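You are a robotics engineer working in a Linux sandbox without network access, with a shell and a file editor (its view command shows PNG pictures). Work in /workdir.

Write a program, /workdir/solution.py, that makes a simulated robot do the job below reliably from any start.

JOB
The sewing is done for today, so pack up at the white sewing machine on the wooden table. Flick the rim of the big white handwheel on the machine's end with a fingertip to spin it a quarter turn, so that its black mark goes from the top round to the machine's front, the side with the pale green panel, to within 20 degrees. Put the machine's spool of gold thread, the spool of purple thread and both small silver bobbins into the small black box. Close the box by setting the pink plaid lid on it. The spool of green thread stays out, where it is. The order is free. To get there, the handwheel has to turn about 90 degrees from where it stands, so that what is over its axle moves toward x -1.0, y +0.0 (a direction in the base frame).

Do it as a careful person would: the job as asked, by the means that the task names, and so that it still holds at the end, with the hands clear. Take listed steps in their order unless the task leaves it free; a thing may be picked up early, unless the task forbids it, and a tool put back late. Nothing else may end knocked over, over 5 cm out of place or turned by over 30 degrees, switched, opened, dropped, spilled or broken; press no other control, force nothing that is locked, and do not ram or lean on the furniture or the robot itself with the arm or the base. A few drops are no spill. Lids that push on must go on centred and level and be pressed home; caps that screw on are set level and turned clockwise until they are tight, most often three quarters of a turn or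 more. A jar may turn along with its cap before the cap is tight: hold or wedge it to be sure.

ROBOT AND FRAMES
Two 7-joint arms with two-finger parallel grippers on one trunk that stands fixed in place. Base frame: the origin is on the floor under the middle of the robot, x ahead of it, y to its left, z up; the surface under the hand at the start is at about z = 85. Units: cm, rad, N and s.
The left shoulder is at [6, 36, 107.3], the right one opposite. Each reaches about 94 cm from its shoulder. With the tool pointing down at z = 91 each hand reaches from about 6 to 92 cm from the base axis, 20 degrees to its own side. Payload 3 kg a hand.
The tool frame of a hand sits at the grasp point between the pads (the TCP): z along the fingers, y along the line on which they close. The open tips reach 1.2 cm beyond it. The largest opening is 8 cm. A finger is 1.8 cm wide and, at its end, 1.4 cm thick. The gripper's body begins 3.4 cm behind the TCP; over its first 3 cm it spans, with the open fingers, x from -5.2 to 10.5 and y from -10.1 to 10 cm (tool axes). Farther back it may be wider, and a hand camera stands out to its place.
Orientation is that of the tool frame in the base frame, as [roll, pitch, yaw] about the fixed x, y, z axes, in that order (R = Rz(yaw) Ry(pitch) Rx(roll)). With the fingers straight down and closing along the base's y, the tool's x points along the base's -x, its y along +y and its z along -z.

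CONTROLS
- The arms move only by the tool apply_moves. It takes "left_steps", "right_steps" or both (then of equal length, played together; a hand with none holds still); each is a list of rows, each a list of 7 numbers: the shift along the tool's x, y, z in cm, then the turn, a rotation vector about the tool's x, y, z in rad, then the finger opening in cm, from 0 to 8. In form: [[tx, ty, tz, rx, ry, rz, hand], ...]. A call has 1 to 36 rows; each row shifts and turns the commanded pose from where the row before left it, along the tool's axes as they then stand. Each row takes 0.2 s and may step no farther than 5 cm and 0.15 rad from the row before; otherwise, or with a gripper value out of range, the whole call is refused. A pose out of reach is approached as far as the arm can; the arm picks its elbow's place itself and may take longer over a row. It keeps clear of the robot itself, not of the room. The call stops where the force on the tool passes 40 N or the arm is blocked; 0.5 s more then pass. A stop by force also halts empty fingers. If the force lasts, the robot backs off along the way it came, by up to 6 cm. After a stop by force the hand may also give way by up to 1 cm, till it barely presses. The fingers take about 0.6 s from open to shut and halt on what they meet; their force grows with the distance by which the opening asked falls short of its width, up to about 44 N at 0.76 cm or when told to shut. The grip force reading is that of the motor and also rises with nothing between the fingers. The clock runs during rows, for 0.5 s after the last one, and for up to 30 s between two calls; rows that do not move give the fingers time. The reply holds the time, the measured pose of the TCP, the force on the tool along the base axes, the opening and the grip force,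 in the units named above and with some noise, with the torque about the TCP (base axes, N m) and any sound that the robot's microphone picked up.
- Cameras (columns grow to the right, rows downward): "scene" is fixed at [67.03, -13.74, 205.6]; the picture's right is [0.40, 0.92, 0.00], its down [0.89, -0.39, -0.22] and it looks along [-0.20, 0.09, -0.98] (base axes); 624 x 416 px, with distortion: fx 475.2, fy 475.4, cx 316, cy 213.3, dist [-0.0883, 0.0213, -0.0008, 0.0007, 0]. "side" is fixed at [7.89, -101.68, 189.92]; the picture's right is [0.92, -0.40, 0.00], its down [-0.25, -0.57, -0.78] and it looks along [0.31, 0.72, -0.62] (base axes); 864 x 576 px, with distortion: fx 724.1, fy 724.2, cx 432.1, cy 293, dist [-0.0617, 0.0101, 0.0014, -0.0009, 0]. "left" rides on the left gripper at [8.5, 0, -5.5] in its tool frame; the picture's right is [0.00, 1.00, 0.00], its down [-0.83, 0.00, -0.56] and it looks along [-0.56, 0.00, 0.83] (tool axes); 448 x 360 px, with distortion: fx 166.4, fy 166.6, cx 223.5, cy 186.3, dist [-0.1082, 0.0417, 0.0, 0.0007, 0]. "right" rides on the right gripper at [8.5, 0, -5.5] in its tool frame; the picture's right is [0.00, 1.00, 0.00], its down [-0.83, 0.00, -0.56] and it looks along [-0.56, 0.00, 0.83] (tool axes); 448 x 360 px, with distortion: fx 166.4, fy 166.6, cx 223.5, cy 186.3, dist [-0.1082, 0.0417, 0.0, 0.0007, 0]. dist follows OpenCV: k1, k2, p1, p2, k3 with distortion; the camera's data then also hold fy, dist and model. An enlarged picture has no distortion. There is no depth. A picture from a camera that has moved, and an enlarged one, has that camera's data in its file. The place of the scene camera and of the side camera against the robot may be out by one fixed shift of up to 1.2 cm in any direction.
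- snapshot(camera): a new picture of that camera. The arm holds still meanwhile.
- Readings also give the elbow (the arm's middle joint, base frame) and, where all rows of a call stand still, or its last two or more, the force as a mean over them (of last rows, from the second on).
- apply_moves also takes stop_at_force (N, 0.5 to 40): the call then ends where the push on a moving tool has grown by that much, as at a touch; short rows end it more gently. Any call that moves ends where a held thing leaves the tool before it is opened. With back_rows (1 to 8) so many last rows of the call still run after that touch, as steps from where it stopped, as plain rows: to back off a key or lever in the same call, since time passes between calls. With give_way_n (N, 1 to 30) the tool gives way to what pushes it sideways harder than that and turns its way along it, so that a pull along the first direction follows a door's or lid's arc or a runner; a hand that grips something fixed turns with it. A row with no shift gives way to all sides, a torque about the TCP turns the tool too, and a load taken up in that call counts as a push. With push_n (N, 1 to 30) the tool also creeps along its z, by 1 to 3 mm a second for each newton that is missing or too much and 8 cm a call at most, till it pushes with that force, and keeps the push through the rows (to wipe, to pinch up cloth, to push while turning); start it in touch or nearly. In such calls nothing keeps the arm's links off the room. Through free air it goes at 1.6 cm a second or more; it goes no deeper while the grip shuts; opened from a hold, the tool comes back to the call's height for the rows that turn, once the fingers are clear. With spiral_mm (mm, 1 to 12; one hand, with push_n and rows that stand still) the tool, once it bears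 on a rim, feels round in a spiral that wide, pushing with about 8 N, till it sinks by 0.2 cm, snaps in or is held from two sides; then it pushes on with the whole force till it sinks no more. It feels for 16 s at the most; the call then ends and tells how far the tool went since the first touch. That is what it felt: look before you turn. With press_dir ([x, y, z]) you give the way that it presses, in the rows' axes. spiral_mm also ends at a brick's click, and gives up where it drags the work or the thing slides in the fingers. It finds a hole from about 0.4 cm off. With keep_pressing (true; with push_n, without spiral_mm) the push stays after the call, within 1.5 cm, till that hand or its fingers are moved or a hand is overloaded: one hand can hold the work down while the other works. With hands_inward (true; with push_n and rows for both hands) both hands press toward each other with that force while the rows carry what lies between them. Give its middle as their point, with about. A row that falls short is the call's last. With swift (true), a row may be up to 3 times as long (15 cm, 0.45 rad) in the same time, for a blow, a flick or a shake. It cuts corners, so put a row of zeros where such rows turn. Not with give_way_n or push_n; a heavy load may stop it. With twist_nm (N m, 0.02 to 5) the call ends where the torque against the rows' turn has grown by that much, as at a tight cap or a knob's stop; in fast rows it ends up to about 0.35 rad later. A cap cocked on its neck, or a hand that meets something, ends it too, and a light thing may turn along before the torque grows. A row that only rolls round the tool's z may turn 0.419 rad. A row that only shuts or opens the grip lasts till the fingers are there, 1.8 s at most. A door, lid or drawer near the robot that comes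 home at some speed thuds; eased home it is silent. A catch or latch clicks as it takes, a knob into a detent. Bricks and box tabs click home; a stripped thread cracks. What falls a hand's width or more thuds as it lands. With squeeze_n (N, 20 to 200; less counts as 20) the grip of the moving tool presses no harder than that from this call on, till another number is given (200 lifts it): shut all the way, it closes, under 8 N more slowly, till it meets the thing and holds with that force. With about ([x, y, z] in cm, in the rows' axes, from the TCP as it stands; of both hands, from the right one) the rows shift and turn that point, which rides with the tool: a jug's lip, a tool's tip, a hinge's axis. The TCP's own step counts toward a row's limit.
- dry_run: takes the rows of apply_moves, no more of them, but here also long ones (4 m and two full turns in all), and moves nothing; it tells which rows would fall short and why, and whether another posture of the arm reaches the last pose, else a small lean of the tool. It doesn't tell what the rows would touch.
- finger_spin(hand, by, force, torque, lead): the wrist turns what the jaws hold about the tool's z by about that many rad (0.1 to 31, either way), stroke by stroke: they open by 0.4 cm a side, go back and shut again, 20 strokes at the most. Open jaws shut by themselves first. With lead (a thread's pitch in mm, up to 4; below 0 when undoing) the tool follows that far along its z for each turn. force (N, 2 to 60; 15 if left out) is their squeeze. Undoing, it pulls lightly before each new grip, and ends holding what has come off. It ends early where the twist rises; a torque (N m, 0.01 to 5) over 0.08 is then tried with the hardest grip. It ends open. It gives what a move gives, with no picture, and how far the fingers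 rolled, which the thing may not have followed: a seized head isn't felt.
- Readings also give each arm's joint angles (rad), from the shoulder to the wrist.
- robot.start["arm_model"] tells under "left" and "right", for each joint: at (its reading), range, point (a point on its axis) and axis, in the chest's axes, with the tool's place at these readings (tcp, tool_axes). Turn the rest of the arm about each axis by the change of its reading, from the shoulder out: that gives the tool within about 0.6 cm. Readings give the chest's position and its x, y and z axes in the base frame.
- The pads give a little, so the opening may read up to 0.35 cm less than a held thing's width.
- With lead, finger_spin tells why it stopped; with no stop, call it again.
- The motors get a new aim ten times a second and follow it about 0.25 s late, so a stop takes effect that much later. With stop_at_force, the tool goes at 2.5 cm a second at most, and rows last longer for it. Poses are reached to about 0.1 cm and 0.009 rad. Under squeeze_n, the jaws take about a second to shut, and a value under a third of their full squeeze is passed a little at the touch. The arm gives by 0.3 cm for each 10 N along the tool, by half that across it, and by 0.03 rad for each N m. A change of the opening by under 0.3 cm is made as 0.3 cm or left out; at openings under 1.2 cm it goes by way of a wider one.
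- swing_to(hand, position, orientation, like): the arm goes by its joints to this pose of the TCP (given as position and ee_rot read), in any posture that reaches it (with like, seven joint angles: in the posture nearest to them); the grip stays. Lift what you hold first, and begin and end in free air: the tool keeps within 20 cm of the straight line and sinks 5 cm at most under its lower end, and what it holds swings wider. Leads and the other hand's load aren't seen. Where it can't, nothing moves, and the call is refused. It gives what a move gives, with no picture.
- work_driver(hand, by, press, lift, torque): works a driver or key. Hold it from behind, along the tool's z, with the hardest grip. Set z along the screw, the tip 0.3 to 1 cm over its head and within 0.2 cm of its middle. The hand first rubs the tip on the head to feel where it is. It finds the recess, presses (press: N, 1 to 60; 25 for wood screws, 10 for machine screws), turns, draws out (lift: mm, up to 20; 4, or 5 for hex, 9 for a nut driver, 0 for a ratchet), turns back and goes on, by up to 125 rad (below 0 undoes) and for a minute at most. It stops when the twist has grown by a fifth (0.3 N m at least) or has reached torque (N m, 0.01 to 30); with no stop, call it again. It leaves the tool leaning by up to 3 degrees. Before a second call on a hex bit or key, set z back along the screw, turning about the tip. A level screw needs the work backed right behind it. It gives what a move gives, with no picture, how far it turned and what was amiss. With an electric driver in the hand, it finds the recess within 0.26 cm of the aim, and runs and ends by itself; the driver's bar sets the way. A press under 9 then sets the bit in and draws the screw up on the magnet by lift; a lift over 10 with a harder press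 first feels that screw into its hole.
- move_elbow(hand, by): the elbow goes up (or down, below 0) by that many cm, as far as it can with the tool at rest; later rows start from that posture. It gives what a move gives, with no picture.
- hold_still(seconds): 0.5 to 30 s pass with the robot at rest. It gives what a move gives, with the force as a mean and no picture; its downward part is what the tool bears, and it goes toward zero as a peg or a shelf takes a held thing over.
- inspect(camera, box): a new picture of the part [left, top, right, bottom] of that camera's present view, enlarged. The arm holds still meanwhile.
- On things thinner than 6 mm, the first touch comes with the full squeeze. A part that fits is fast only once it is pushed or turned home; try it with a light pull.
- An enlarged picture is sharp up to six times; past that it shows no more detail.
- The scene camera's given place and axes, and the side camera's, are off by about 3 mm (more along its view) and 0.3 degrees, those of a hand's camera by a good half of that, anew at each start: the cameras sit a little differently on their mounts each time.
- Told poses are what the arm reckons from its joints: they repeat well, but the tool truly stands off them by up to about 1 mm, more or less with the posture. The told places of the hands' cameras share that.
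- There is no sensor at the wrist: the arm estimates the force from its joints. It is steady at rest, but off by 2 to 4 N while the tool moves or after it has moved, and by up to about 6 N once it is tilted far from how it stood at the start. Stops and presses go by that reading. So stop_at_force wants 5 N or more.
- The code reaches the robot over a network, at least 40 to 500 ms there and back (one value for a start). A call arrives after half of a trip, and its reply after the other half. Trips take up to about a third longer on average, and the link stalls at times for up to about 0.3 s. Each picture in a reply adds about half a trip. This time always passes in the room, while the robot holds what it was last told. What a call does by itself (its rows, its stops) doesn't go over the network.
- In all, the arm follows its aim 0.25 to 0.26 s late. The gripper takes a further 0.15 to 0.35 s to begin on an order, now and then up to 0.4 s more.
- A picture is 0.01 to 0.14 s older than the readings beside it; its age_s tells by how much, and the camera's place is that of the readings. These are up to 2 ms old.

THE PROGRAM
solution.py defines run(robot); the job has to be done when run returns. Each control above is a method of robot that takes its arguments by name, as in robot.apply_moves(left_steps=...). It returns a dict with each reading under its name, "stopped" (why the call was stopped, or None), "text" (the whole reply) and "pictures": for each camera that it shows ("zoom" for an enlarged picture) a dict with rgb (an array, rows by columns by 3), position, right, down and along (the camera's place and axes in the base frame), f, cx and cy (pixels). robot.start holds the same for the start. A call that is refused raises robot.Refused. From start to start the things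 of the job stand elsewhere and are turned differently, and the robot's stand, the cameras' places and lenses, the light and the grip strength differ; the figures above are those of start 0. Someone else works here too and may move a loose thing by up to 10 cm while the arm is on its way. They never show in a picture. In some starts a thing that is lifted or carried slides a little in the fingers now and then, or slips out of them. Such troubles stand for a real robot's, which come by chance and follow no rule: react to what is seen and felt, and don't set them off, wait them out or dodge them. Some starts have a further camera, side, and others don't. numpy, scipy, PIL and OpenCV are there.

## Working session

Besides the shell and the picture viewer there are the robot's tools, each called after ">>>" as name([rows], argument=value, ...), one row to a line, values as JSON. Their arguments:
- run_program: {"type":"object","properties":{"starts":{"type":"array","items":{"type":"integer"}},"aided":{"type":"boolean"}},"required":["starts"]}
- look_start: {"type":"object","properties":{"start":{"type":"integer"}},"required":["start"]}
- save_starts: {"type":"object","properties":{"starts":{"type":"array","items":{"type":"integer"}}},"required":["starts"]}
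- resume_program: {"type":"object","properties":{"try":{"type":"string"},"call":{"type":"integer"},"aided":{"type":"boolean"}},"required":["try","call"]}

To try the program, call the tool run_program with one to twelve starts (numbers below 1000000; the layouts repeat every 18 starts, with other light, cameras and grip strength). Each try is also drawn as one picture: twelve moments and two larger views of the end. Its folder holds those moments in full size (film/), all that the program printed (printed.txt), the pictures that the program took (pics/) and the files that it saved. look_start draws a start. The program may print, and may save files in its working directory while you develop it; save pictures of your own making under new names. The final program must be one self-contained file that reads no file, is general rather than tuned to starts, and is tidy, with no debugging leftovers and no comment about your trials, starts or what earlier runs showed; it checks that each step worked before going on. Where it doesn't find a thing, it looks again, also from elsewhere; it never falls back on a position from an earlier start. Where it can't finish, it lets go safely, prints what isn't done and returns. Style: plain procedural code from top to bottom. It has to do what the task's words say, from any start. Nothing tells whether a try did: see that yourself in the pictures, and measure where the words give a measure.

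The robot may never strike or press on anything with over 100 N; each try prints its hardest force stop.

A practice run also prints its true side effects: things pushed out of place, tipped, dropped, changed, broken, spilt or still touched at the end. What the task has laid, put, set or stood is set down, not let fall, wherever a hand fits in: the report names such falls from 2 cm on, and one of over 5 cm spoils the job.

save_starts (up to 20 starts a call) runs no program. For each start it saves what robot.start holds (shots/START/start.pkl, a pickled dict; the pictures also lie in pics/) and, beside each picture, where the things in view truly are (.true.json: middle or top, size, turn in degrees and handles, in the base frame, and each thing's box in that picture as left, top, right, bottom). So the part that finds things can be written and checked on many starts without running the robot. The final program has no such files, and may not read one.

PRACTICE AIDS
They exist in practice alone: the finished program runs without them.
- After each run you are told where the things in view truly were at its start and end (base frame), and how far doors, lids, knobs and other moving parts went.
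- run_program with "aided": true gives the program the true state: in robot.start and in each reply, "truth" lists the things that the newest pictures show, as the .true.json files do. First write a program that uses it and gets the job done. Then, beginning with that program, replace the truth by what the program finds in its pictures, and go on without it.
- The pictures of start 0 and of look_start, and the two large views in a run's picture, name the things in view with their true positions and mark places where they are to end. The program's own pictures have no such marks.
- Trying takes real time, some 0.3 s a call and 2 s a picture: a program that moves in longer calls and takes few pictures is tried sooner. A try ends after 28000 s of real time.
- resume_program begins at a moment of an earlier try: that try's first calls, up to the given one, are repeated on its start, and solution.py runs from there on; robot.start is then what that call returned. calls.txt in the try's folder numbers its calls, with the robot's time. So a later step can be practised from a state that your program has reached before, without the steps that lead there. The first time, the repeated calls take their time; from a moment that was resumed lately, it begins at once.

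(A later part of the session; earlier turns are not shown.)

>>> run_program(starts=[112,113,114,115,116,117,118,119,120,121,122,123], aided=true)

```text
start 112: the program ran to its end; ended at 666 s after 393 calls; force stops 0; side effects: none; picture: runs/031_start112/film.png
truly, at the start (base frame, cm): handwheel middle [69.0, 1.9, 109.0], turned to -0.0 degrees (shut 0.0, open 360.0); bobbin middle [55.5, 8.6, 85.6], turned 166.0 degrees; black pin box middle [23.8, -8.8, 87.6], turned -152.0 degrees; bobbin middle [31.3, 24.9, 85.6], turned 1.0 degrees; gold topstitching thread middle [71.5, 10.0, 116.6], turned -90.0 degrees; thread spool middle [31.7, -19.3, 87.1], turned -65.0 degrees; plaid box lid middle [25.1, 6.0, 86.2], turned -4.0 degrees; stitch dial middle [58.5, 11.7, 107.2], turned to -40.0 degrees (shut -40.0, open 40.0); presser foot lever middle [62.0, 29.9, 103.2], turned to 0.0 degrees (shut 0.0, open 45.0)
truly, at the end (base frame, cm): handwheel middle [69.0, 1.9, 109.0], turned to 85.1 degrees (shut 0.0, open 360.0); bobbin middle [25.8, -6.9, 86.0], turned 108.0 degrees; black pin box middle [23.6, -9.3, 87.6], turned -153.0 degrees; bobbin middle [26.8, -8.8, 86.0], turned -54.0 degrees; gold topstitching thread middle [23.3, -10.6, 87.5], turned -108.0 degrees; thread spool middle [23.4, -7.8, 87.5], turned 167.0 degrees; plaid box lid middle [23.6, -9.3, 89.6], turned 27.0 degrees
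truly, parts that move: handwheel turns from 0 (shut) to 360 (open) degrees: -0 at the start, -0 to 85.1 on the way, 85.1 at the end; stitch dial turns from -40 (shut) to 40 (open) degrees: -40 at the start, -40 to -40 on the way, -40 at the end; presser foot lever turns from 0 (shut) to 45 (open) degrees: 0 at the start, 0 to 0 on the way, 0 at the end; iron heat dial turns from 0 (shut) to 270 (open) degrees: 0 at the start, 0 to 0 on the way, 0 at the end; sewing machine power key slides from 0 (shut) to 2 (open) mm: -0 at the start, -0 to -0 on the way, -0 at the end
n rel [ 0.1 -0.   1. ] tilt 0 w 1.93 at [40.2 15.  86.6] t 96.4 
   gripped yaw 0.0 slant 0.42 l bobbin rel [ 0.  -0.   1.2] tilt 0 w 1.93 at [55.   8.6 86.7] t 172.8 
   set aside l bobbin rel [-0.  -0.   1.2] tilt 0 w 1.93 at [45.5  9.  86.7] t 182.1 
   untwist left 0.817 -> 0.091 273.4 
   gripped yaw -1.0 slant 0.20 l spool rel [0.3 0.  1.8] tilt 0 w 2.55 at [ 71.5  10.  118.4] t 290.5 
   MOVE FAILED left 298.0 [0.  0.  6.6] [46.2 12.  97.9 -1.   0.1 -0.2] elbow [6.49, 38.81, 139.81] ): the held thing left the tool; the commanded pose 
   TRAVEL FAILED left [46.2 12.  97.9 -1.   0.1 -0.2] False
   seen purple lean [0. 0.] [ 31.4 -19.1  85. ] -> [ 31.7 -19.3  85. ] score 0.63 err 0.04 t 308.9 #37
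   set aside l spool rel [ 0.  -0.   1.9] tilt 0 w 2.53 at [ 40.2 -15.   89.1] t 327.2 
   MOVE FAILED left 347.7 [3. 0. 0.] [ 27.  -15.  103.   -1.1   0.    0. ] elbow [10.9, 26.2, 138.13] : the held thing left the tool; the commanded pose i
   TRAVEL FAILED left [ 27.  -15.  103.   -1.1   0.    0. ] False
   SEARCH t 380.9 #52 box(24,-9|0.45) lid(25,6|0.53) gold(40,12|0.65) green(35,-30|0.62) purple(40,-16|0.00)
   seen purple lean [-1.48  0.54] [ 40.2 -16.2  85. ] -> [ 38.5 -15.6  86.3] score 0.59 err 0.04 t 406.2 #53
   seen purple lean [-1.48  0.52] [ 38.5 -15.6  86.3] -> [ 38.4 -15.7  86.3] score 0.57 err 0.09 t 420.9 #54
   seen purple lean [ 1.48 -0.52] [ 38.4 -15.7  86.3] -> [ 42.4 -17.   86.3] score 0.59 err 0.13 t 426.3 #55
   gripped yaw -3.5 slant 0.87 l spool rel [0.9 0.  1.3] tilt 90 w 2.48 at [ 39.  -15.9  86.7] t 435.1 
   set aside l spool rel [0.9 0.  1.3] tilt 165 w 2.48 at [34.2 -6.  89. ] t 445.3 
   seen purple lean [0. 0.] [34.2 -6.  85. ] -> [35.2 -6.2 85. ] score 0.67 err 0.07 t 451.7 #56
   seen lid lean [0. 0.] [25.2  6.1 85. ] -> [24.6  6.1 85. ] score 0.54 err 0.52 t 539.1 #70
   lifted l lid rel [ 0.1 -0.2 12.7] tilt 0 w 6.67 at [25.1  6.  99. ] t 555.5 
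   held lid rel [-1.85  0.12 -0.22] tilt 0.26 score 0.27 err 11.94 t 556.8 #72
   take failed l lid rel [ 0.1 -0.1 12.7] tilt 0 w 6.67 at [25.   6.  98.9] t 556.8 
   SEARCH t 579.7 #81 box(24,-9|0.60) lid(25,6|0.62) green(35,-30|0.64)
   lid width 6.6
   untwist left 1.134 -> 0.422 634.5 
   MOVE FAILED left 647.6 [0.3 0.9 0. ] [23.6 -9.1 92.5  0.5 -0.  -0.1] elbow [8.92, 28.4, 138.89] : the held thing left the tool; the commanded pose i
   lid on: z 0.02 tilt 0.012 score 0.67 [-0.1 -0.4]
All done.
t 666.1 [('s', 0.5, 1.4), ('s', -0.9, -1.0), ('b', 3.0, -1.0), ('b', 3.0, 1.1)]

start 113: the program ran to its end; ended at 956 s after 251 calls; force stops 0; side effects: none; picture: runs/031_start113/film.png
truly, at the start (base frame, cm): handwheel middle [69.0, 6.9, 109.0], turned to -0.0 degrees (shut 0.0, open 360.0); bobbin middle [27.9, 19.7, 85.6], turned -94.0 degrees; black pin box middle [22.0, -5.4, 87.6], turned -95.0 degrees; bobbin middle [55.3, 12.2, 85.6], turned 40.0 degrees; gold topstitching thread middle [71.5, 15.0, 116.6], turned -90.0 degrees; thread spool middle [39.5, -4.7, 87.1], turned -160.0 degrees; plaid box lid middle [38.1, 12.6, 86.2], turned 171.0 degrees
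truly, at the end (base frame, cm): handwheel middle [69.0, 6.9, 109.0], turned to 87.8 degrees (shut 0.0, open 360.0); bobbin middle [23.5, -2.4, 86.0], turned -104.0 degrees; black pin box middle [22.0, -5.2, 87.6], turned -95.0 degrees; bobbin middle [55.3, 12.2, 85.6], turned 40.0 degrees; gold topstitching thread middle [23.0, -6.2, 87.5], turned -103.0 degrees; thread spool middle [20.8, -4.2, 87.5], turned -75.0 degrees; plaid box lid middle [38.1, 12.6, 86.2], turned 171.0 degrees; stitch dial middle [58.5, 16.7, 107.2], turned to -40.0 degrees (shut -40.0, open 40.0)
truly, parts that move: handwheel turns from 0 (shut) to 360 (open) degrees: -0 at the start, -0 to 87.8 on the way, 87.8 at the end; stitch dial turns from -40 (shut) to 40 (open) degrees: -40 at the start, -40 to -40 on the way, -40 at the end; sewing machine power key slides from 0 (shut) to 2 (open) mm: -0 at the start, -0 to -0 on the way, -0 at the end; iron heat dial turns from 0 (shut) to 270 (open) degrees: 0 at the start, 0 to 0 on the way, 0 at the end; presser foot lever turns from 0 (shut) to 45 (open) degrees: 0 at the start, 0 to 0 on the way, 0 at the end
. ] True
   TRAVEL FAILED right [52.2 12.1 99.   0.   0.2  0. ] True
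   TRAVEL FAILED right [52.2 12.1 99.   0.   0.2  0. ] True
   TRAVEL FAILED right [52.2 12.1 99.   0.   0.2  0. ] True
   TRAVEL FAILED left [52.2 12.1 99.   0.   0.2  0. ] True
   TRAVEL FAILED left [52.2 12.1 99.   0.   0.2  0. ] True
   TRAVEL FAILED left [52.2 12.1 99.   0.   0.2  0. ] True
   TRAVEL FAILED left [52.2 12.1 99.   0.   0.2  0. ] True
   TRAVEL FAILED right [52.2 12.1 99.   0.   0.2  0. ] True
   TRAVEL FAILED right [52.2 12.1 99.   0.   0.2  0. ] True
   TRAVEL FAILED right [52.2 12.1 99.   0.   0.2  0. ] True
   TRAVEL FAILED right [52.2 12.1 99.   0.   0.2  0. ] True
   gripped yaw 0.0 slant 0.20 l spool rel [0.3 0.1 1.8] tilt 0 w 2.55 at [ 71.5  14.9 118.4] t 538.2 
   set aside l spool rel [0.3 0.1 1.8] tilt 0 w 2.55 at [46.2  2.9 88.9] t 548.0 
   TRAVEL FAILED left [52.2 12.1 99.   0.   0.2  0. ] True
   TRAVEL FAILED left [52.2 12.1 99.   0.   0.2  0. ] True
   TRAVEL FAILED left [52.2 12.1 99.   0.   0.2  0. ] True
   TRAVEL FAILED left [52.2 12.1 99.   0.   0.2  0. ] True
   TRAVEL FAILED right [52.2 12.1 99.   0.   0.2  0. ] True
   TRAVEL FAILED right [52.2 12.1 99.   0.   0.2  0. ] True
   TRAVEL FAILED right [52.2 12.1 99.   0.   0.2  0. ] True
   TRAVEL FAILED right [52.2 12.1 99.   0.   0.2  0. ] True
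   TRAVEL FAILED left [52.2 12.1 99.   0.   0.2  0. ] True
   TRAVEL FAILED left [52.2 12.1 99.   0.   0.2  0. ] True
   TRAVEL FAILED left [52.2 12.1 99.   0.   0.2  0. ] True
   TRAVEL FAILED left [52.2 12.1 99.   0.   0.2  0. ] True
   TRAVEL FAILED right [52.2 12.1 99.   0.   0.2  0. ] True
   TRAVEL FAILED right [52.2 12.1 99.   0.   0.2  0. ] True
   TRAVEL FAILED right [52.2 12.1 99.   0.   0.2  0. ] True
   TRAVEL FAILED right [52.2 12.1 99.   0.   0.2  0. ] True
   TRAVEL FAILED left [52.2 12.1 99.   0.   0.2  0. ] True
   TRAVEL FAILED left [52.2 12.1 99.   0.   0.2  0. ] True
   TRAVEL FAILED left [52.2 12.1 99.   0.   0.2  0. ] True
   TRAVEL FAILED left [52.2 12.1 99.   0.   0.2  0. ] True
   TRAVEL FAILED right [52.2 12.1 99.   0.   0.2  0. ] True
   TRAVEL FAILED right [52.2 12.1 99.   0.   0.2  0. ] True
   TRAVEL FAILED right [52.2 12.1 99.   0.   0.2  0. ] True
   TRAVEL FAILED right [52.2 12.1 99.   0.   0.2  0. ] True
   SEARCH t 938.9 #54 box(22,-5|0.44) lid(38,12|0.50) spool(35,-25|0.68 ERR 22.2) bobbin(55,12|0.67)
Not done: both bobbins into the box; the lid onto the box.
t 955.6 [('s', -0.9, -1.1), ('s', 0.9, 1.2), ('b', 2.9, -1.3)]

start 114: the program ran to its end; ended at 364 s after 250 calls; force stops 0; side effects: none; picture: runs/031_start114/film.png
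truly, at the start (base frame, cm): handwheel middle [74.0, 16.9, 109.0], turned to -0.0 degrees (shut 0.0, open 360.0); bobbin middle [43.5, 31.7, 85.6], turned 113.0 degrees; black pin box middle [34.1, 12.9, 87.6], turned 45.0 degrees; bobbin middle [51.2, 21.5, 85.6], turned -21.0 degrees; gold topstitching thread middle [76.5, 25.0, 116.6], turned -90.0 degrees; thread spool middle [41.7, -23.0, 87.1], turned 63.0 degrees; plaid box lid middle [32.3, 30.3, 86.2], turned -44.0 degrees; stitch dial middle [63.5, 26.7, 107.2], turned to -40.0 degrees (shut -40.0, open 40.0)
truly, at the end (base frame, cm): handwheel middle [74.0, 16.9, 109.0], turned to 81.9 degrees (shut 0.0, open 360.0); bobbin middle [36.6, 13.6, 86.0], turned 73.0 degrees; black pin box middle [33.8, 12.3, 87.6], turned 46.0 degrees; bobbin middle [34.6, 15.5, 86.0], turned -39.0 degrees; gold topstitching thread middle [32.7, 12.5, 87.5], turned 47.0 degrees; thread spool middle [35.2, 11.7, 87.5], turned 154.0 degrees; plaid box lid middle [33.8, 12.3, 89.6], turned 46.0 degrees; stitch dial middle [63.6, 26.7, 107.2], turned to -40.0 degrees (shut -40.0, open 40.0)
truly, parts that move: handwheel turns from 0 (shut) to 360 (open) degrees: -0 at the start, -0 to 81.9 on the way, 81.9 at the end; stitch dial turns from -40 (shut) to 40 (open) degrees: -40 at the start, -40 to -40 on the way, -40 at the end; iron heat dial turns from 0 (shut) to 270 (open) degrees: 0 at the start, 0 to 0 on the way, 0 at the end; presser foot lever turns from 0 (shut) to 45 (open) degrees: 0 at the start, 0 to 0 on the way, 0 at the end; presser foot slides from 0 (shut) to 10 (open) mm: 0 at the start, 0 to 0 on the way, 0 at the end; sewing machine power key slides from 0 (shut) to 2 (open) mm: -0 at the start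, -0 to -0 on the way, -0 at the end
   calib left [ 8.47 -0.02 -5.35] 0.67
   calib right [ 8.4   0.08 -5.32] 0.6
   SEARCH t 16.0 #12 gold(76,25|0.47) box(34,13|0.58) lid(32,30|0.56) purple(41,-23|0.62) spool(40,-15|0.58 ERR 8.4) bobbin(43,32|0.53) bobbin(51,22|0.51)
   wheel -3 (6) score 0.41 moved [0.1 0.1 0. ] err [-0.11  0.19  0.04] -0.0
   wheel 84 (6) score 0.39 moved [ 0.  0. -0.] err [-0.1   0.21  0.01] 81.9
   held spool rel [-0.04  0.02 -0.08] tilt 0.02 score 0.44 err 0.07 t 160.1 #34
   gripped yaw -0.8 slant 0.20 l spool rel [ 0.4 -0.   1.8] tilt 0 w 2.49 at [ 76.5  25.  118.5] t 217.4 
   set aside l spool rel [ 0.5 -0.   1.8] tilt 0 w 2.49 at [51.3 15.  89. ] t 226.9 
   held spool rel [-0.17  0.02 -0.05] tilt 0.03 score 0.41 err 0.12 t 254.5 #43
   untwist right 0.829 -> 0.312 270.8 
   gripped yaw -0.8 slant -0.35 l lid rel [-0.4  0.   1.1] tilt 0 w 6.7 at [32.3 30.3 87.3] t 294.2 
   held lid rel [-0.81 -0.16 -0.37] tilt 0.10 score 0.47 err 0.44 t 297.6 #49
   held lid rel [-0.81 -0.17 -0.37] tilt 0.10 score 0.46 err 0.45 t 299.9 #50
   held lid rel [-0.61 -0.01 -0.63] tilt 0.19 score 0.40 err 0.67 t 303.6 #51
   set aside l lid rel [-0.5 -0.   1.1] tilt 0 w 6.76 at [44.7  6.  87.4] t 307.0 
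   lid on: z 0.01 tilt 0.018 score 0.61 [-0.1 -0.4]
   untwist right 0.96 -> 0.136 359.8 
All done.
t 364.1 [('s', 0.5, -1.4), ('s', -0.6, 1.0), ('b', 2.8, 1.6), ('b', 2.9, -1.0)]

start 115: the program ran to its end; ended at 396 s after 266 calls; force stops 1, the hardest at 40 N; side effects: none; picture: runs/031_start115/film.png
truly, at the start (base frame, cm): handwheel middle [84.0, 6.9, 109.0], turned to -0.0 degrees (shut 0.0, open 360.0); bobbin middle [54.8, 13.3, 85.6], turned -163.0 degrees; black pin box middle [40.0, -5.6, 87.6], turned -20.0 degrees; bobbin middle [69.5, 34.0, 85.6], turned -39.0 degrees; gold topstitching thread middle [86.5, 15.0, 116.6], turned -90.0 degrees; thread spool middle [52.0, -34.1, 87.1], turned -67.0 degrees; plaid box lid middle [38.8, 11.7, 86.2], turned -116.0 degrees
truly, at the end (base frame, cm): handwheel middle [84.0, 6.9, 109.0], turned to 86.9 degrees (shut 0.0, open 360.0); bobbin middle [43.0, -5.7, 86.0], turned 79.0 degrees; black pin box middle [39.7, -5.8, 87.6], turned -20.0 degrees; bobbin middle [42.2, -8.0, 86.0], turned -155.0 degrees; gold topstitching thread middle [38.6, -6.6, 87.5], turned -29.0 degrees; thread spool middle [40.8, -5.0, 87.5], turned 3.0 degrees; plaid box lid middle [39.7, -5.8, 89.6], turned 160.0 degrees
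truly, parts that move: handwheel turns from 0 (shut) to 360 (open) degrees: -0 at the start, -0 to 86.9 on the way, 86.9 at the end; stitch dial turns from -40 (shut) to 40 (open) degrees: -40 at the start, -40 to -40 on the way, -40 at the end; iron heat dial turns from 0 (shut) to 270 (open) degrees: 0 at the start, 0 to 0 on the way, 0 at the end; presser foot lever turns from 0 (shut) to 45 (open) degrees: 0 at the start, 0 to 0 on the way, 0 at the end
   calib left [ 8.29 -0.06 -5.41] 0.68
   calib right [ 8.71  0.15 -5.49] 0.66
   SEARCH t 16.1 #12 gold(87,15|0.31) box(40,-6|0.61) lid(39,12|0.51) purple(52,-34|0.68) green(50,-25|0.67) bobbin(55,13|0.57) bobbin(69,34|0.56)
   wheel -3 (7) score 0.43 moved [-0.1  0.2 -0. ] err [-0.02  0.14 -0.03] -0.0
   MOVE FAILED right 36.9 [-0.4  0.   4.2] [ 79.9   6.1 109.2   0.    0.    1.6] elbow [34.11, -26.3, 120.79] ): the force on the tool passed its limit at 40 N (t
   wheel 48 (7) score 0.44 moved [ 0. -0. -0.] err [-0.02  0.12 -0.06] 49.5
   wheel 81 (7) score 0.43 moved [ 0. -0. -0.] err [-0.01  0.11 -0.07] 80.5
   wheel 88 (7) score 0.44 moved [-0.  0.  0.] err [-0.02  0.12 -0.05] 86.9
   gripped yaw 0.0 slant 0.30 l bobbin rel [0.  0.1 1. ] tilt 1 w 1.92 at [69.2 33.9 86.6] t 117.8 
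   set aside l bobbin rel [-0.   0.1  1. ] tilt 1 w 1.92 at [56.7  9.  86.6] t 126.3 
   seen spool lean [0. 0.] [ 86.6  14.9 114.5] -> [ 86.5  14.9 114.5] score 0.30 err 0.15 t 268.0 #42
   seen spool lean [0. 0.] [ 86.5  14.9 114.5] -> [ 86.5  14.8 114.5] score 0.32 err 0.17 t 275.2 #43
   gripped yaw -3.1 slant -0.70 l spool rel [-0.8 -0.2  1. ] tilt 0 w 2.56 at [ 86.5  14.8 117.9] t 283.7 
   set aside l spool rel [-0.7 -0.1  1.1] tilt 0 w 2.56 at [61.3  3.  88.5] t 295.0 
   spot spool [-0.9  -1.2  -0.15 89.6 ] margin 0.16
   untwist left 0.805 -> 0.464 331.8 
   seen lid lean [0. 0.] [38.7 11.6 85. ] -> [44.   6.4 85. ] score 0.51 err 0.17 t 347.7 #53
   lid on: z 0.04 tilt 0.024 score 0.64 [-0.5 -0.2]
All done.
t 395.6 [('s', -0.7, -1.1), ('s', 0.8, 1.2), ('b', -3.1, 1.2), ('b', -3.1, -1.2)]

start 116: the program ran to its end; ended at 380 s after 252 calls; force stops 0; side effects: none; picture: runs/031_start116/film.png
truly, at the start (base frame, cm): handwheel middle [69.0, 1.9, 109.0], turned to -0.0 degrees (shut 0.0, open 360.0); bobbin middle [39.8, 26.7, 85.6], turned 75.0 degrees; black pin box middle [40.9, -1.1, 87.6], turned 77.0 degrees; bobbin middle [35.8, 22.5, 85.6], turned 90.0 degrees; gold topstitching thread middle [71.5, 10.0, 116.6], turned -90.0 degrees; thread spool middle [30.0, -10.8, 87.1], turned -76.0 degrees; plaid box lid middle [26.3, 9.4, 86.2], turned -160.0 degrees; stitch dial middle [58.5, 11.7, 107.2], turned to -40.0 degrees (shut -40.0, open 40.0); presser foot lever middle [62.0, 29.9, 103.2], turned to 0.0 degrees (shut 0.0, open 45.0)
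truly, at the end (base frame, cm): handwheel middle [69.0, 1.9, 109.0], turned to 81.5 degrees (shut 0.0, open 360.0); bobbin middle [42.9, 1.4, 86.0], turned -4.0 degrees; black pin box middle [41.2, -1.4, 87.6], turned 77.0 degrees; bobbin middle [40.6, 1.9, 86.0], turned 104.0 degrees; gold topstitching thread middle [40.1, -0.6, 87.5], turned -58.0 degrees; thread spool middle [42.1, -2.6, 87.5], turned -74.0 degrees; plaid box lid middle [41.2, -1.4, 89.6], turned -103.0 degrees
truly, parts that move: handwheel turns from 0 (shut) to 360 (open) degrees: -0 at the start, -0 to 81.5 on the way, 81.5 at the end; stitch dial turns from -40 (shut) to 40 (open) degrees: -40 at the start, -40 to -40 on the way, -40 at the end; presser foot lever turns from 0 (shut) to 45 (open) degrees: 0 at the start, 0 to 0 on the way, 0 at the end; iron heat dial turns from 0 (shut) to 270 (open) degrees: 0 at the start, 0 to 0 on the way, 0 at the end; sewing machine power key slides from 0 (shut) to 2 (open) mm: -0 at the start, -0 to -0 on the way, -0 at the end; presser foot slides from 0 (shut) to 10 (open) mm: 0 at the start, 0 to 0 on the way, 0 at the end; feed dog slides from 0 (shut) to 5 (open) mm: 2.5 at the start, 2.5 to 2.5 on the way, 2.5 at the end
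   calib left [ 8.77 -0.05 -5.89] 0.68
   calib right [ 8.34  0.05 -5.6 ] 0.61
   SEARCH t 17.9 #12 gold(71,10|0.44) box(41,-1|0.60) lid(26,9|0.60) green(35,-30|0.53) spool(30,-11|0.62) bobbin(40,27|0.67) bobbin(36,23|0.64)
   wheel -3 (7) score 0.34 moved [ 0.2 -0.  -0.1] err [-0.03  0.04 -0.09] -0.0
   wheel 83 (6) score 0.34 moved [ 0.  0. -0.] err [-0.02  0.08 -0.12] 81.5
   gripped yaw -2.1 slant 0.20 l bobbin rel [ 0.1 -0.   1. ] tilt 0 w 1.92 at [35.9 22.6 86.6] t 70.8 
   set aside l bobbin rel [ 0. -0.  1.] tilt 0 w 1.92 at [40.1 15.2 86.6] t 79.1 stopped in row 6 (left hand): the force on the tool changed 
   down r bobbin rel [0.1 0.1 1.1] tilt 1 w 1.92 at [39.7 -0.9 87.3] t 162.1 
   gripped yaw -1.0 slant 0.20 l spool rel [ 0.4 -0.   1.7] tilt 0 w 2.55 at [ 71.5  10.  118.4] t 233.3 
   set aside l spool rel [ 0.3 -0.   1.8] tilt 0 w 2.55 at [46.3 11.9 88.9] t 243.9 
   seen purple lean [0. 0.] [ 29.9 -10.8  85. ] -> [ 30.  -10.8  85. ] score 0.70 err 0.03 t 287.8 #42
   untwist right 1.244 -> 0.012 352.0 
   held lid rel [-0.06  0.01  0.57] tilt 0.01 score 0.59 err 0.08 t 355.9 #53
   held lid rel [-0.03  0.01  0.59] tilt 0.12 score 0.58 err 0.16 t 359.9 #55
   over r lid rel [-0.1 -0.   1.6] tilt 7 w 6.78 at [40.3 -0.6 94.8] t 359.9 
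   MOVE FAILED right 365.2 [-0.1  0.2  0.1] [41.1 -1.6 92.9  1.3  0.  -0. ] elbow [12.81, -28.6, 138.41] ): the held thing left the tool; the commanded pose 
   held lid rel [-0.04  0.01  0.72] tilt 0.00 score 0.56 err 0.16 t 368.9 #56
   lid on: z -0.03 tilt 0.011 score 0.60 [ 0.3 -0.4]
All done.
t 379.7 [('s', 0.6, 1.3), ('s', -1.0, -1.2), ('b', 3.0, -1.1), ('b', 3.1, 1.3)]

start 117: the program ran to its end; ended at 365 s after 223 calls; force stops 0; side effects: none; picture: runs/031_start117/film.png
truly, at the start (base frame, cm): handwheel middle [84.0, 6.9, 109.0], turned to -0.0 degrees (shut 0.0, open 360.0); bobbin middle [52.9, 7.2, 85.6], turned -1.0 degrees; black pin box middle [48.1, -3.0, 87.6], turned 139.0 degrees; bobbin middle [60.1, 16.5, 85.6], turned -166.0 degrees; gold topstitching thread middle [86.5, 15.0, 116.6], turned -90.0 degrees; thread spool middle [47.5, -11.8, 87.1], turned 150.0 degrees; plaid box lid middle [44.7, 17.0, 86.2], turned 50.0 degrees
truly, at the end (base frame, cm): handwheel middle [84.0, 6.9, 109.0], turned to 91.5 degrees (shut 0.0, open 360.0); bobbin middle [46.2, 0.0, 86.0], turned -14.0 degrees; black pin box middle [47.6, -3.1, 87.6], turned 139.0 degrees; bobbin middle [44.5, -2.0, 86.0], turned -158.0 degrees; gold topstitching thread middle [49.1, -2.9, 87.5], turned -41.0 degrees; thread spool middle [46.3, -3.7, 87.5], turned -101.0 degrees; plaid box lid middle [47.7, -3.1, 89.6], turned 139.0 degrees
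truly, parts that move: handwheel turns from 0 (shut) to 360 (open) degrees: -0 at the start, -0 to 91.5 on the way, 91.5 at the end; stitch dial turns from -40 (shut) to 40 (open) degrees: -40 at the start, -40 to -40 on the way, -40 at the end; iron heat dial turns from 0 (shut) to 270 (open) degrees: 0 at the start, 0 to 0 on the way, 0 at the end; presser foot lever turns from 0 (shut) to 45 (open) degrees: 0 at the start, 0 to 0 on the way, 0 at the end; sewing machine power key slides from 0 (shut) to 2 (open) mm: -0 at the start, -0 to -0 on the way, -0 at the end
   calib left [ 8.34  0.14 -5.43] 0.62
   calib right [ 8.53  0.03 -5.7 ] 0.63
   SEARCH t 18.3 #12 gold(86,15|0.30) box(48,-3|0.65) lid(45,17|0.50) purple(47,-12|0.71) green(50,-25|0.69) bobbin(60,16|0.58) bobbin(53,7|0.57)
   wheel -3 (7) score 0.47 moved [ 0.4  0.3 -0.1] err [-0.03  0.06 -0.1 ] -0.0
   wheel 92 (7) score 0.46 moved [ 0. -0.  0.] err [-0.01  0.05 -0.07] 91.5
   seen spool lean [0. 0.] [ 86.1  14.8 114.5] -> [ 86.5  15.  114.5] score 0.30 err 0.06 t 239.1 #38
   seen spool lean [0. 0.] [ 86.5  15.  114.5] -> [ 86.5  15.  114.5] score 0.32 err 0.04 t 247.4 #39
   gripped yaw -3.1 slant -0.70 l spool rel [-0.9 -0.   1.1] tilt 0 w 2.55 at [ 86.5  14.9 118. ] t 258.0 
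   set aside l spool rel [-0.8  0.   1.1] tilt 0 w 2.55 at [61.4  3.  88.5] t 268.7 
   MOVE FAILED left 349.4 [0.3 0.1 0.1] [47.5 -3.  92.6 -0.7 -0.   0. ] elbow [19.99, 26.29, 135.2] : the held thing left the tool; the commanded pose i
   held lid rel [-0.16 -0.02  0.42] tilt 0.01 score 0.57 err 0.17 t 353.3 #54
   lid on: z -0.09 tilt 0.006 score 0.63 [-0.4 -0.1]
All done.
t 364.4 [('s', -1.0, -1.1), ('s', 0.6, 1.3), ('b', 3.1, -1.3), ('b', 3.1, 1.3)]

start 118: the program ran to its end; ended at 475 s after 280 calls; force stops 0; side effects: none; picture: runs/031_start118/film.png
truly, at the start (base frame, cm): handwheel middle [74.0, 6.9, 109.0], turned to -0.0 degrees (shut 0.0, open 360.0); bobbin middle [61.0, 19.0, 85.6], turned -158.0 degrees; black pin box middle [42.0, -4.6, 87.6], turned 167.0 degrees; bobbin middle [56.9, 30.8, 85.6], turned 137.0 degrees; gold topstitching thread middle [76.5, 15.0, 116.6], turned -90.0 degrees; thread spool middle [28.6, -25.0, 87.1], turned -98.0 degrees; plaid box lid middle [40.0, 21.1, 86.2], turned 172.0 degrees; stitch dial middle [63.5, 16.7, 107.2], turned to -40.0 degrees (shut -40.0, open 40.0)
truly, at the end (base frame, cm): handwheel middle [74.0, 6.9, 109.0], turned to 85.5 degrees (shut 0.0, open 360.0); bobbin middle [39.7, -2.6, 86.0], turned 104.0 degrees; black pin box middle [42.4, -4.3, 87.6], turned 167.0 degrees; bobbin middle [39.1, -5.3, 86.0], turned 59.0 degrees; gold topstitching thread middle [43.0, -5.6, 87.5], turned -155.0 degrees; thread spool middle [42.0, -3.0, 87.5], turned -21.0 degrees; plaid box lid middle [42.3, -4.4, 89.6], turned 167.0 degrees
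truly, parts that move: handwheel turns from 0 (shut) to 360 (open) degrees: -0 at the start, -0 to 85.5 on the way, 85.5 at the end; stitch dial turns from -40 (shut) to 40 (open) degrees: -40 at the start, -40 to -40 on the way, -40 at the end; iron heat dial turns from 0 (shut) to 270 (open) degrees: 0 at the start, 0 to 0 on the way, 0 at the end; presser foot lever turns from 0 (shut) to 45 (open) degrees: 0 at the start, 0 to 0 on the way, 0 at the end; sewing machine power key slides from 0 (shut) to 2 (open) mm: -0 at the start, -0 to -0 on the way, -0 at the end
   calib left [ 8.62 -0.11 -5.4 ] 0.61
   calib right [ 8.43  0.07 -5.25] 0.64
   SEARCH t 19.0 #12 gold(76,15|0.39) box(42,-5|0.57) lid(40,21|0.48) green(40,-25|0.63) spool(28,-25|0.66) bobbin(57,31|0.58) bobbin(61,19|0.56)
   wheel -3 (7) score 0.37 moved [-0.   0.1 -0. ] err [-0.06  0.1  -0.02] -0.0
   wheel 86 (7) score 0.39 moved [ 0. -0. -0.] err [-0.04  0.08 -0.03] 85.5
   GONE bobbin [56.9 30.8 85. ] 65.2
   gripped yaw 0.0 slant 0.42 l bobbin rel [ 0.  -0.   1.1] tilt 0 w 1.95 at [60.6 19.  86.6] t 86.6 
   set aside l bobbin rel [-0.   0.   1.2] tilt 1 w 1.95 at [50.5 12.  86.7] t 95.5 
   SEARCH t 152.8 #34 gold(76,15|0.39) box(42,-5|0.57) lid(40,21|0.46) purple(28,-25|0.66) green(40,-25|0.67) bobbin(49,30|0.53)
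   seen spool lean [0. 0.] [ 28.4 -25.1  85. ] -> [ 28.5 -25.   85. ] score 0.62 err 0.06 t 257.1 #44
   gripped yaw 0.0 slant -0.55 r spool rel [-0.7 -0.   1.3] tilt 0 w 2.54 at [ 28.7 -25.   88.6] t 274.9 
   set aside r spool rel [-0.7  0.   1.4] tilt 1 w 2.54 at [ 45.3 -15.   88.6] t 283.4 stopped in row 6 (right hand): the force on the tool changed
   gripped yaw -0.8 slant 0.30 l spool rel [0.5 0.1 1.6] tilt 0 w 2.48 at [ 76.5  15.  118.2] t 368.1 
   set aside l spool rel [0.5 0.  1.6] tilt 0 w 2.48 at [51.3 12.  88.8] t 378.4 
   spot spool [-0.9   1.1   0.15 89.6 ] margin 0.2
   wall score 0.37 box err 0.51 t 459.4 #70
   lid on: z 0.05 tilt 0.014 score 0.64 [0.4 0.2]
All done.
t 474.5 [('s', 0.8, -1.2), ('s', -0.8, 1.1), ('b', 3.0, 1.7), ('b', 3.1, -1.1)]

start 119: the program ran to its end; ended at 413 s after 261 calls; force stops 0; side effects: none; picture: runs/031_start119/film.png
truly, at the start (base frame, cm): handwheel middle [74.0, 6.9, 109.0], turned to -0.0 degrees (shut 0.0, open 360.0); bobbin middle [36.0, 24.0, 85.6], turned 39.0 degrees; black pin box middle [40.3, -8.8, 87.6], turned -72.0 degrees; bobbin middle [40.6, 23.4, 85.6], turned 105.0 degrees; gold topstitching thread middle [76.5, 15.0, 116.6], turned -90.0 degrees; thread spool middle [31.9, -19.8, 87.1], turned -143.0 degrees; plaid box lid middle [27.2, 2.1, 86.2], turned 9.0 degrees; stitch dial middle [63.5, 16.7, 107.2], turned to -40.0 degrees (shut -40.0, open 40.0)
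truly, at the end (base frame, cm): handwheel middle [74.0, 6.9, 109.0], turned to 90.0 degrees (shut 0.0, open 360.0); bobbin middle [37.8, -6.2, 86.0], turned 63.0 degrees; black pin box middle [40.0, -8.7, 87.6], turned -73.0 degrees; bobbin middle [40.7, -5.3, 86.0], turned 94.0 degrees; gold topstitching thread middle [38.5, -8.4, 87.5], turned -43.0 degrees; thread spool middle [41.2, -9.3, 87.5], turned -142.0 degrees; plaid box lid middle [39.9, -8.7, 89.6], turned -73.0 degrees
truly, parts that move: handwheel turns from 0 (shut) to 360 (open) degrees: -0 at the start, -0 to 90 on the way, 90 at the end; stitch dial turns from -40 (shut) to 40 (open) degrees: -40 at the start, -40 to -40 on the way, -40 at the end; sewing machine power key slides from 0 (shut) to 2 (open) mm: -0 at the start, -0 to -0 on the way, -0 at the end; iron heat dial turns from 0 (shut) to 270 (open) degrees: 0 at the start, 0 to 0 on the way, 0 at the end; presser foot lever turns from 0 (shut) to 45 (open) degrees: 0 at the start, 0 to 0 on the way, 0 at the end; presser foot slides from 0 (shut) to 10 (open) mm: 0 at the start, 0 to 0 on the way, 0 at the end
   calib left [ 8.36 -0.11 -5.62] 0.67
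   calib right [ 8.35  0.12 -5.21] 0.67
   SEARCH t 19.1 #12 gold(76,15|0.43) box(40,-9|0.62) lid(27,2|0.56) green(40,-25|0.66) spool(32,-20|0.69) bobbin(41,23|0.45) bobbin(36,24|0.42)
   wheel -3 (8) score 0.40 moved [ 0.1 -0.   0. ] err [0.05 0.06 0.03] -0.0
   wheel 91 (7) score 0.42 moved [ 0. -0.  0.] err [0.07 0.04 0.04] 90.0
   gripped yaw -2.6 slant 0.20 l bobbin rel [ 0.1 -0.1  1. ] tilt 0 w 1.94 at [36.1 24.  86.6] t 74.8 
   set aside l bobbin rel [ 0. -0.  1.] tilt 0 w 1.94 at [41.2 15.1 86.6] t 83.0 
   gripped yaw -0.8 slant 0.30 l spool rel [0.4 0.  1.7] tilt 1 w 2.49 at [ 76.5  15.1 118.4] t 245.3 
   set aside l spool rel [0.5 0.  1.7] tilt 1 w 2.49 at [51.5 12.1 88.8] t 256.2 stopped in row 6 (left hand): the force on the tool changed 
   seen purple lean [0. 0.] [ 32.  -19.7  85. ] -> [ 31.8 -19.8  85. ] score 0.66 err 0.05 t 302.8 #42
   set aside l spool rel [-0.  0.  2.] tilt 0 w 2.52 at [ 33.4 -18.1  89. ] t 319.7 
   lid on: z 0.09 tilt 0.018 score 0.62 [-0.4  0.2]
All done.
t 413.1 [('s', -0.9, -1.0), ('s', 0.7, 1.3), ('b', 3.0, 1.4), ('b', 3.0, -1.6)]

start 120: the program ran to its end; ended at 351 s after 241 calls; force stops 0; side effects: none; picture: runs/031_start120/film.png
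truly, at the start (base frame, cm): handwheel middle [69.0, 6.9, 109.0], turned to -0.0 degrees (shut 0.0, open 360.0); bobbin middle [50.1, 12.7, 85.6], turned -96.0 degrees; black pin box middle [27.2, -9.4, 87.6], turned -22.0 degrees; bobbin middle [43.2, 5.5, 85.6], turned -18.0 degrees; gold topstitching thread middle [71.5, 15.0, 116.6], turned -90.0 degrees; thread spool middle [38.4, -32.5, 87.1], turned -95.0 degrees; plaid box lid middle [27.8, 4.1, 86.2], turned 7.0 degrees
truly, at the end (base frame, cm): handwheel middle [69.0, 6.9, 109.0], turned to 90.3 degrees (shut 0.0, open 360.0); bobbin middle [24.9, -9.1, 86.0], turned 149.0 degrees; black pin box middle [27.8, -9.3, 87.6], turned -22.0 degrees; bobbin middle [25.7, -7.1, 86.0], turned -134.0 degrees; gold topstitching thread middle [29.3, -8.5, 87.5], turned -112.0 degrees; thread spool middle [26.9, -10.3, 87.5], turned 154.0 degrees; plaid box lid middle [27.7, -9.3, 89.6], turned -22.0 degrees; stitch dial middle [58.5, 16.7, 107.2], turned to -40.0 degrees (shut -40.0, open 40.0)
truly, parts that move: handwheel turns from 0 (shut) to 360 (open) degrees: -0 at the start, -0 to 90.3 on the way, 90.3 at the end; stitch dial turns from -40 (shut) to 40 (open) degrees: -40 at the start, -40 to -40 on the way, -40 at the end; iron heat dial turns from 0 (shut) to 270 (open) degrees: 0 at the start, 0 to 0 on the way, 0 at the end; presser foot lever turns from 0 (shut) to 45 (open) degrees: 0 at the start, 0 to 0 on the way, 0 at the end
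   calib left [ 8.59  0.1  -5.49] 0.67
   calib right [ 8.43  0.15 -5.48] 0.68
   SEARCH t 16.7 #12 gold(71,15|0.46) box(27,-9|0.59) lid(28,4|0.54) purple(38,-33|0.70) spool(35,-25|0.68 ERR 8.2) bobbin(50,13|0.65) bobbin(43,5|0.59)
   wheel -3 (8) score 0.37 moved [ 0.2  0.1 -0. ] err [ 0.06  0.12 -0.  ] -0.0
   wheel 92 (6) score 0.38 moved [-0. -0. -0.] err [ 0.04  0.11 -0.01] 90.3
   gripped yaw 0.0 slant -0.20 r spool rel [-0.4  0.   1.7] tilt 0 w 2.55 at [ 38.4 -32.5  88.8] t 168.2 
   set aside r spool rel [-0.4 -0.   1.7] tilt 0 w 2.55 at [ 40.3 -15.   88.8] t 176.0 
   gripped yaw -1.6 slant 0.20 l spool rel [ 0.3 -0.   1.8] tilt 0 w 2.52 at [ 71.6  15.  118.4] t 256.8 
   set aside l spool rel [0.3 0.  1.8] tilt 0 w 2.52 at [46.4  6.  88.9] t 266.9 
   lid on: z 0.03 tilt 0.016 score 0.56 [0.3 0.1]
All done.
t 351.3 [('s', 0.5, 1.3), ('s', -1.0, -1.3), ('b', 2.8, -1.2), ('b', 2.8, 1.0)]

start 121: the program ran to its end; ended at 428 s after 228 calls; force stops 0; side effects: none; picture: runs/031_start121/film.png
truly, at the start (base frame, cm): handwheel middle [79.0, 1.9, 109.0], turned to -0.0 degrees (shut 0.0, open 360.0); bobbin middle [49.1, -4.2, 85.6], turned -4.0 degrees; black pin box middle [36.5, -12.4, 87.6], turned -42.0 degrees; bobbin middle [42.3, 19.7, 85.6], turned -105.0 degrees; gold topstitching thread middle [81.5, 10.0, 116.6], turned -90.0 degrees; thread spool middle [34.7, -3.7, 87.1], turned 27.0 degrees; plaid box lid middle [32.6, 10.0, 86.2], turned 75.0 degrees; stitch dial middle [68.5, 11.7, 107.2], turned to -40.0 degrees (shut -40.0, open 40.0)
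truly, at the end (base frame, cm): handwheel middle [79.0, 1.9, 109.0], turned to 89.1 degrees (shut 0.0, open 360.0); bobbin middle [33.8, -11.7, 86.0], turned 5.0 degrees; black pin box middle [37.1, -12.4, 87.6], turned -42.0 degrees; bobbin middle [35.6, -9.6, 86.0], turned 129.0 degrees; gold topstitching thread middle [37.1, -13.8, 87.5], turned -12.0 degrees; thread spool middle [37.6, -11.0, 87.5], turned 121.0 degrees; plaid box lid middle [37.1, -12.4, 89.6], turned 138.0 degrees
truly, parts that move: handwheel turns from 0 (shut) to 360 (open) degrees: -0 at the start, -0 to 89.1 on the way, 89.1 at the end; stitch dial turns from -40 (shut) to 40 (open) degrees: -40 at the start, -40 to -40 on the way, -40 at the end; iron heat dial turns from 0 (shut) to 270 (open) degrees: 0 at the start, 0 to 0 on the way, 0 at the end; presser foot lever turns from 0 (shut) to 45 (open) degrees: 0 at the start, 0 to 0 on the way, 0 at the end
   calib left [ 8.61 -0.13 -5.84] 0.58
   calib right [ 8.54 -0.05 -5.33] 0.64
   SEARCH t 23.1 #12 gold(82,10|0.36) box(36,-13|0.56) lid(33,10|0.58) purple(35,-4|0.72) green(45,-30|0.62) bobbin(49,-4|0.52) bobbin(42,20|0.46)
   wheel -3 (6) score 0.41 moved [-0.7 -0.1 -0. ] err [-0.05  0.09 -0.04] -0.0
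   wheel 90 (6) score 0.41 moved [ 0. -0. -0.] err [-0.05  0.08 -0.06] 89.1
   seen spool lean [0. 0.] [ 82.1  10.2 114.5] -> [ 81.5  10.1 114.5] score 0.33 err 0.10 t 265.2 #38
   seen spool lean [0. 0.] [ 81.5  10.1 114.5] -> [ 81.5  10.1 114.5] score 0.31 err 0.10 t 276.2 #39
   seen spool lean [0. 0.] [ 81.5  10.1 114.5] -> [ 81.5  10.1 114.5] score 0.37 err 0.12 t 283.8 #40
   gripped yaw -3.1 slant -0.55 l spool rel [-0.8  0.1  1.2] tilt 0 w 2.57 at [ 81.6  10.1 118.1] t 294.8 
   set aside l spool rel [-0.8  0.1  1.2] tilt 0 w 2.57 at [56.3  9.  88.5] t 308.0 
   lid on: z 0.04 tilt 0.025 score 0.63 [ 0.5 -0. ]
All done.
t 428.1 [('s', 0.6, -1.3), ('s', -0.9, 1.1), ('b', 2.9, 1.7), ('b', 3.0, -1.0)]

start 122: the program ran to its end; ended at 438 s after 274 calls; force stops 0; side effects: none; picture: runs/031_start122/film.png
truly, at the start (base frame, cm): handwheel middle [69.0, -3.1, 109.0], turned to -0.0 degrees (shut 0.0, open 360.0); bobbin middle [41.5, -4.8, 85.6], turned -17.0 degrees; black pin box middle [23.2, 1.8, 87.6], turned 143.0 degrees; bobbin middle [55.9, 29.3, 85.6], turned 22.0 degrees; gold topstitching thread middle [71.5, 5.0, 116.6], turned -90.0 degrees; thread spool middle [24.0, -7.2, 87.1], turned -177.0 degrees; plaid box lid middle [30.1, 15.2, 86.2], turned 56.0 degrees; stitch dial middle [58.5, 6.7, 107.2], turned to -40.0 degrees (shut -40.0, open 40.0)
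truly, at the end (base frame, cm): handwheel middle [69.0, -3.1, 109.0], turned to 88.1 degrees (shut 0.0, open 360.0); bobbin middle [21.9, 4.6, 86.0], turned 44.0 degrees; black pin box middle [23.6, 1.9, 87.6], turned 143.0 degrees; bobbin middle [20.5, 2.7, 86.0], turned 80.0 degrees; gold topstitching thread middle [25.0, 2.2, 87.5], turned -21.0 degrees; thread spool middle [22.5, 1.1, 87.5], turned 99.0 degrees; plaid box lid middle [23.6, 1.9, 89.6], turned 143.0 degrees
truly, parts that move: handwheel turns from 0 (shut) to 360 (open) degrees: -0 at the start, -0 to 88.1 on the way, 88.1 at the end; stitch dial turns from -40 (shut) to 40 (open) degrees: -40 at the start, -40 to -40 on the way, -40 at the end; presser foot lever turns from 0 (shut) to 45 (open) degrees: 0 at the start, 0 to 0 on the way, 0 at the end; start and stop key slides from 0 (shut) to 2 (open) mm: -0 at the start, -0 to -0 on the way, -0 at the end; iron heat dial turns from 0 (shut) to 270 (open) degrees: 0 at the start, 0 to 0 on the way, 0 at the end; presser foot slides from 0 (shut) to 10 (open) mm: 0 at the start, 0 to 0 on the way, 0 at the end
   calib left [ 8.39  0.04 -5.45] 0.63
   calib right [ 8.55 -0.11 -5.34] 0.62
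   SEARCH t 20.1 #12 gold(71,5|0.35) box(23,2|0.53) lid(30,15|0.54) green(35,-35|0.63) purple(24,-7|0.62) bobbin(56,29|0.58) bobbin(42,-5|0.52)
   wheel -3 (6) score 0.38 moved [0.  0.1 0.1] err [-0.04  0.17  0.08] -0.0
   wheel 90 (6) score 0.37 moved [ 0.  0. -0.] err [-0.04  0.2   0.06] 88.1
   gripped yaw 0.0 slant 0.42 l bobbin rel [ 0.1 -0.   1.1] tilt 0 w 1.94 at [55.5 29.3 86.6] t 127.8 
   set aside l bobbin rel [ 0.1 -0.   1.1] tilt 1 w 1.94 at [45.6  6.  86.8] t 138.7 
   untwist right 0.817 -> 0.194 213.9 
   untwist left 1.004 -> 0.075 240.1 
   gripped yaw -1.0 slant 0.30 l spool rel [ 0.5 -0.1  1.6] tilt 0 w 2.54 at [ 71.6   5.  118.3] t 317.6 
   set aside l spool rel [ 0.6 -0.   1.9] tilt 1 w 2.48 at [46.3  6.  89.1] t 329.2 stopped in row 5 (left hand): the force on the tool changed 
   elbow -0.6 -> 1.3 
   elbow -0.2 -> -0.1 
   elbow 0.7 -> 7.0 
   down r spool rel [ 0.1 -0.1  2.3] tilt 1 w 2.47 at [24.6  2.2 89.8] t 374.6 stopped in row 13 (right hand): the force on the tool change
   lid on: z 0.12 tilt 0.035 score 0.57 [0.4 0. ]
All done.
t 438.3 [('s', 0.4, 1.3), ('s', -0.9, -1.1), ('b', 2.9, -1.2), ('b', 2.9, 1.2)]

start 123: the program ran to its end; ended at 337 s after 243 calls; force stops 0; side effects: none; picture: runs/031_start123/film.png
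truly, at the start (base frame, cm): handwheel middle [74.0, 6.9, 109.0], turned to -0.0 degrees (shut 0.0, open 360.0); bobbin middle [41.4, 18.5, 85.6], turned -62.0 degrees; black pin box middle [28.6, -10.2, 87.6], turned -130.0 degrees; bobbin middle [46.7, 24.9, 85.6], turned -74.0 degrees; gold topstitching thread middle [76.5, 15.0, 116.6], turned -90.0 degrees; thread spool middle [35.8, -26.6, 87.1], turned 116.0 degrees; plaid box lid middle [29.7, 7.9, 86.2], turned -101.0 degrees; stitch dial middle [63.5, 16.7, 107.2], turned to -40.0 degrees (shut -40.0, open 40.0); presser foot lever middle [67.0, 34.9, 103.2], turned to 0.0 degrees (shut 0.0, open 45.0)
truly, at the end (base frame, cm): handwheel middle [74.0, 6.9, 109.0], turned to 91.6 degrees (shut 0.0, open 360.0); bobbin middle [31.5, -8.5, 86.0], turned -103.0 degrees; black pin box middle [28.5, -9.9, 87.6], turned -130.0 degrees; bobbin middle [29.6, -6.9, 86.0], turned -67.0 degrees; gold topstitching thread middle [28.0, -8.5, 87.5], turned -100.0 degrees; thread spool middle [28.8, -11.4, 87.5], turned 76.0 degrees; plaid box lid middle [28.5, -9.9, 89.6], turned -130.0 degrees
truly, parts that move: handwheel turns from 0 (shut) to 360 (open) degrees: -0 at the start, -0 to 91.6 on the way, 91.6 at the end; stitch dial turns from -40 (shut) to 40 (open) degrees: -40 at the start, -40 to -40 on the way, -40 at the end; presser foot lever turns from 0 (shut) to 45 (open) degrees: 0 at the start, 0 to 0 on the way, 0 at the end; sewing machine power key slides from 0 (shut) to 2 (open) mm: -0 at the start, -0 to -0 on the way, -0 at the end; iron heat dial turns from 0 (shut) to 270 (open) degrees: 0 at the start, 0 to 0 on the way, 0 at the end; needle bar slides from 0 (shut) to 28 (open)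 mm: 0.3 at the start, 0.3 to 14.2 on the way, 14.2 at the end; presser foot slides from 0 (shut) to 10 (open) mm: 0 at the start, 0 to 0 on the way, 0 at the end
   calib left [ 8.67 -0.16 -5.4 ] 0.67
   calib right [ 8.53  0.03 -5.41] 0.65
   SEARCH t 15.5 #12 gold(77,15|0.43) box(29,-10|0.59) lid(30,8|0.53) green(40,-25|0.63) spool(36,-27|0.68) bobbin(41,19|0.53) bobbin(47,25|0.53)
   wheel -3 (8) score 0.38 moved [-0.2  0.2  0. ] err [0.07 0.06 0.02] -0.0
   wheel 92 (6) score 0.39 moved [-0. -0. -0.] err [ 0.05  0.04 -0.01] 91.6
   untwist left 0.871 -> 0.869 156.3 
   gripped yaw -0.8 slant 0.30 l spool rel [0.5 0.1 1.6] tilt 0 w 2.48 at [ 76.5  15.  118.3] t 173.6 
   set aside l spool rel [0.5 0.1 1.6] tilt 0 w 2.48 at [51.4 12.  88.8] t 182.8 
   untwist left 0.949 -> 0.134 220.0 
   seen purple lean [0. 0.] [ 35.9 -26.7  85. ] -> [ 35.8 -26.6  85. ] score 0.70 err 0.04 t 234.4 #40
   gripped yaw 0.0 slant -0.20 r spool rel [-0.3 -0.   1.8] tilt 0 w 2.52 at [ 35.8 -26.5  88.9] t 243.1 
   set aside r spool rel [-0.3 -0.   1.8] tilt 0 w 2.52 at [ 41.4 -15.   89. ] t 250.1 
   lid on: z 0.07 tilt 0.005 score 0.60 [-0.1  0.4]
All done.
t 337.4 [('s', -1.0, -1.1), ('s', 0.7, 1.3), ('b', 3.0, -1.4), ('b', 3.0, 1.1)]
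```

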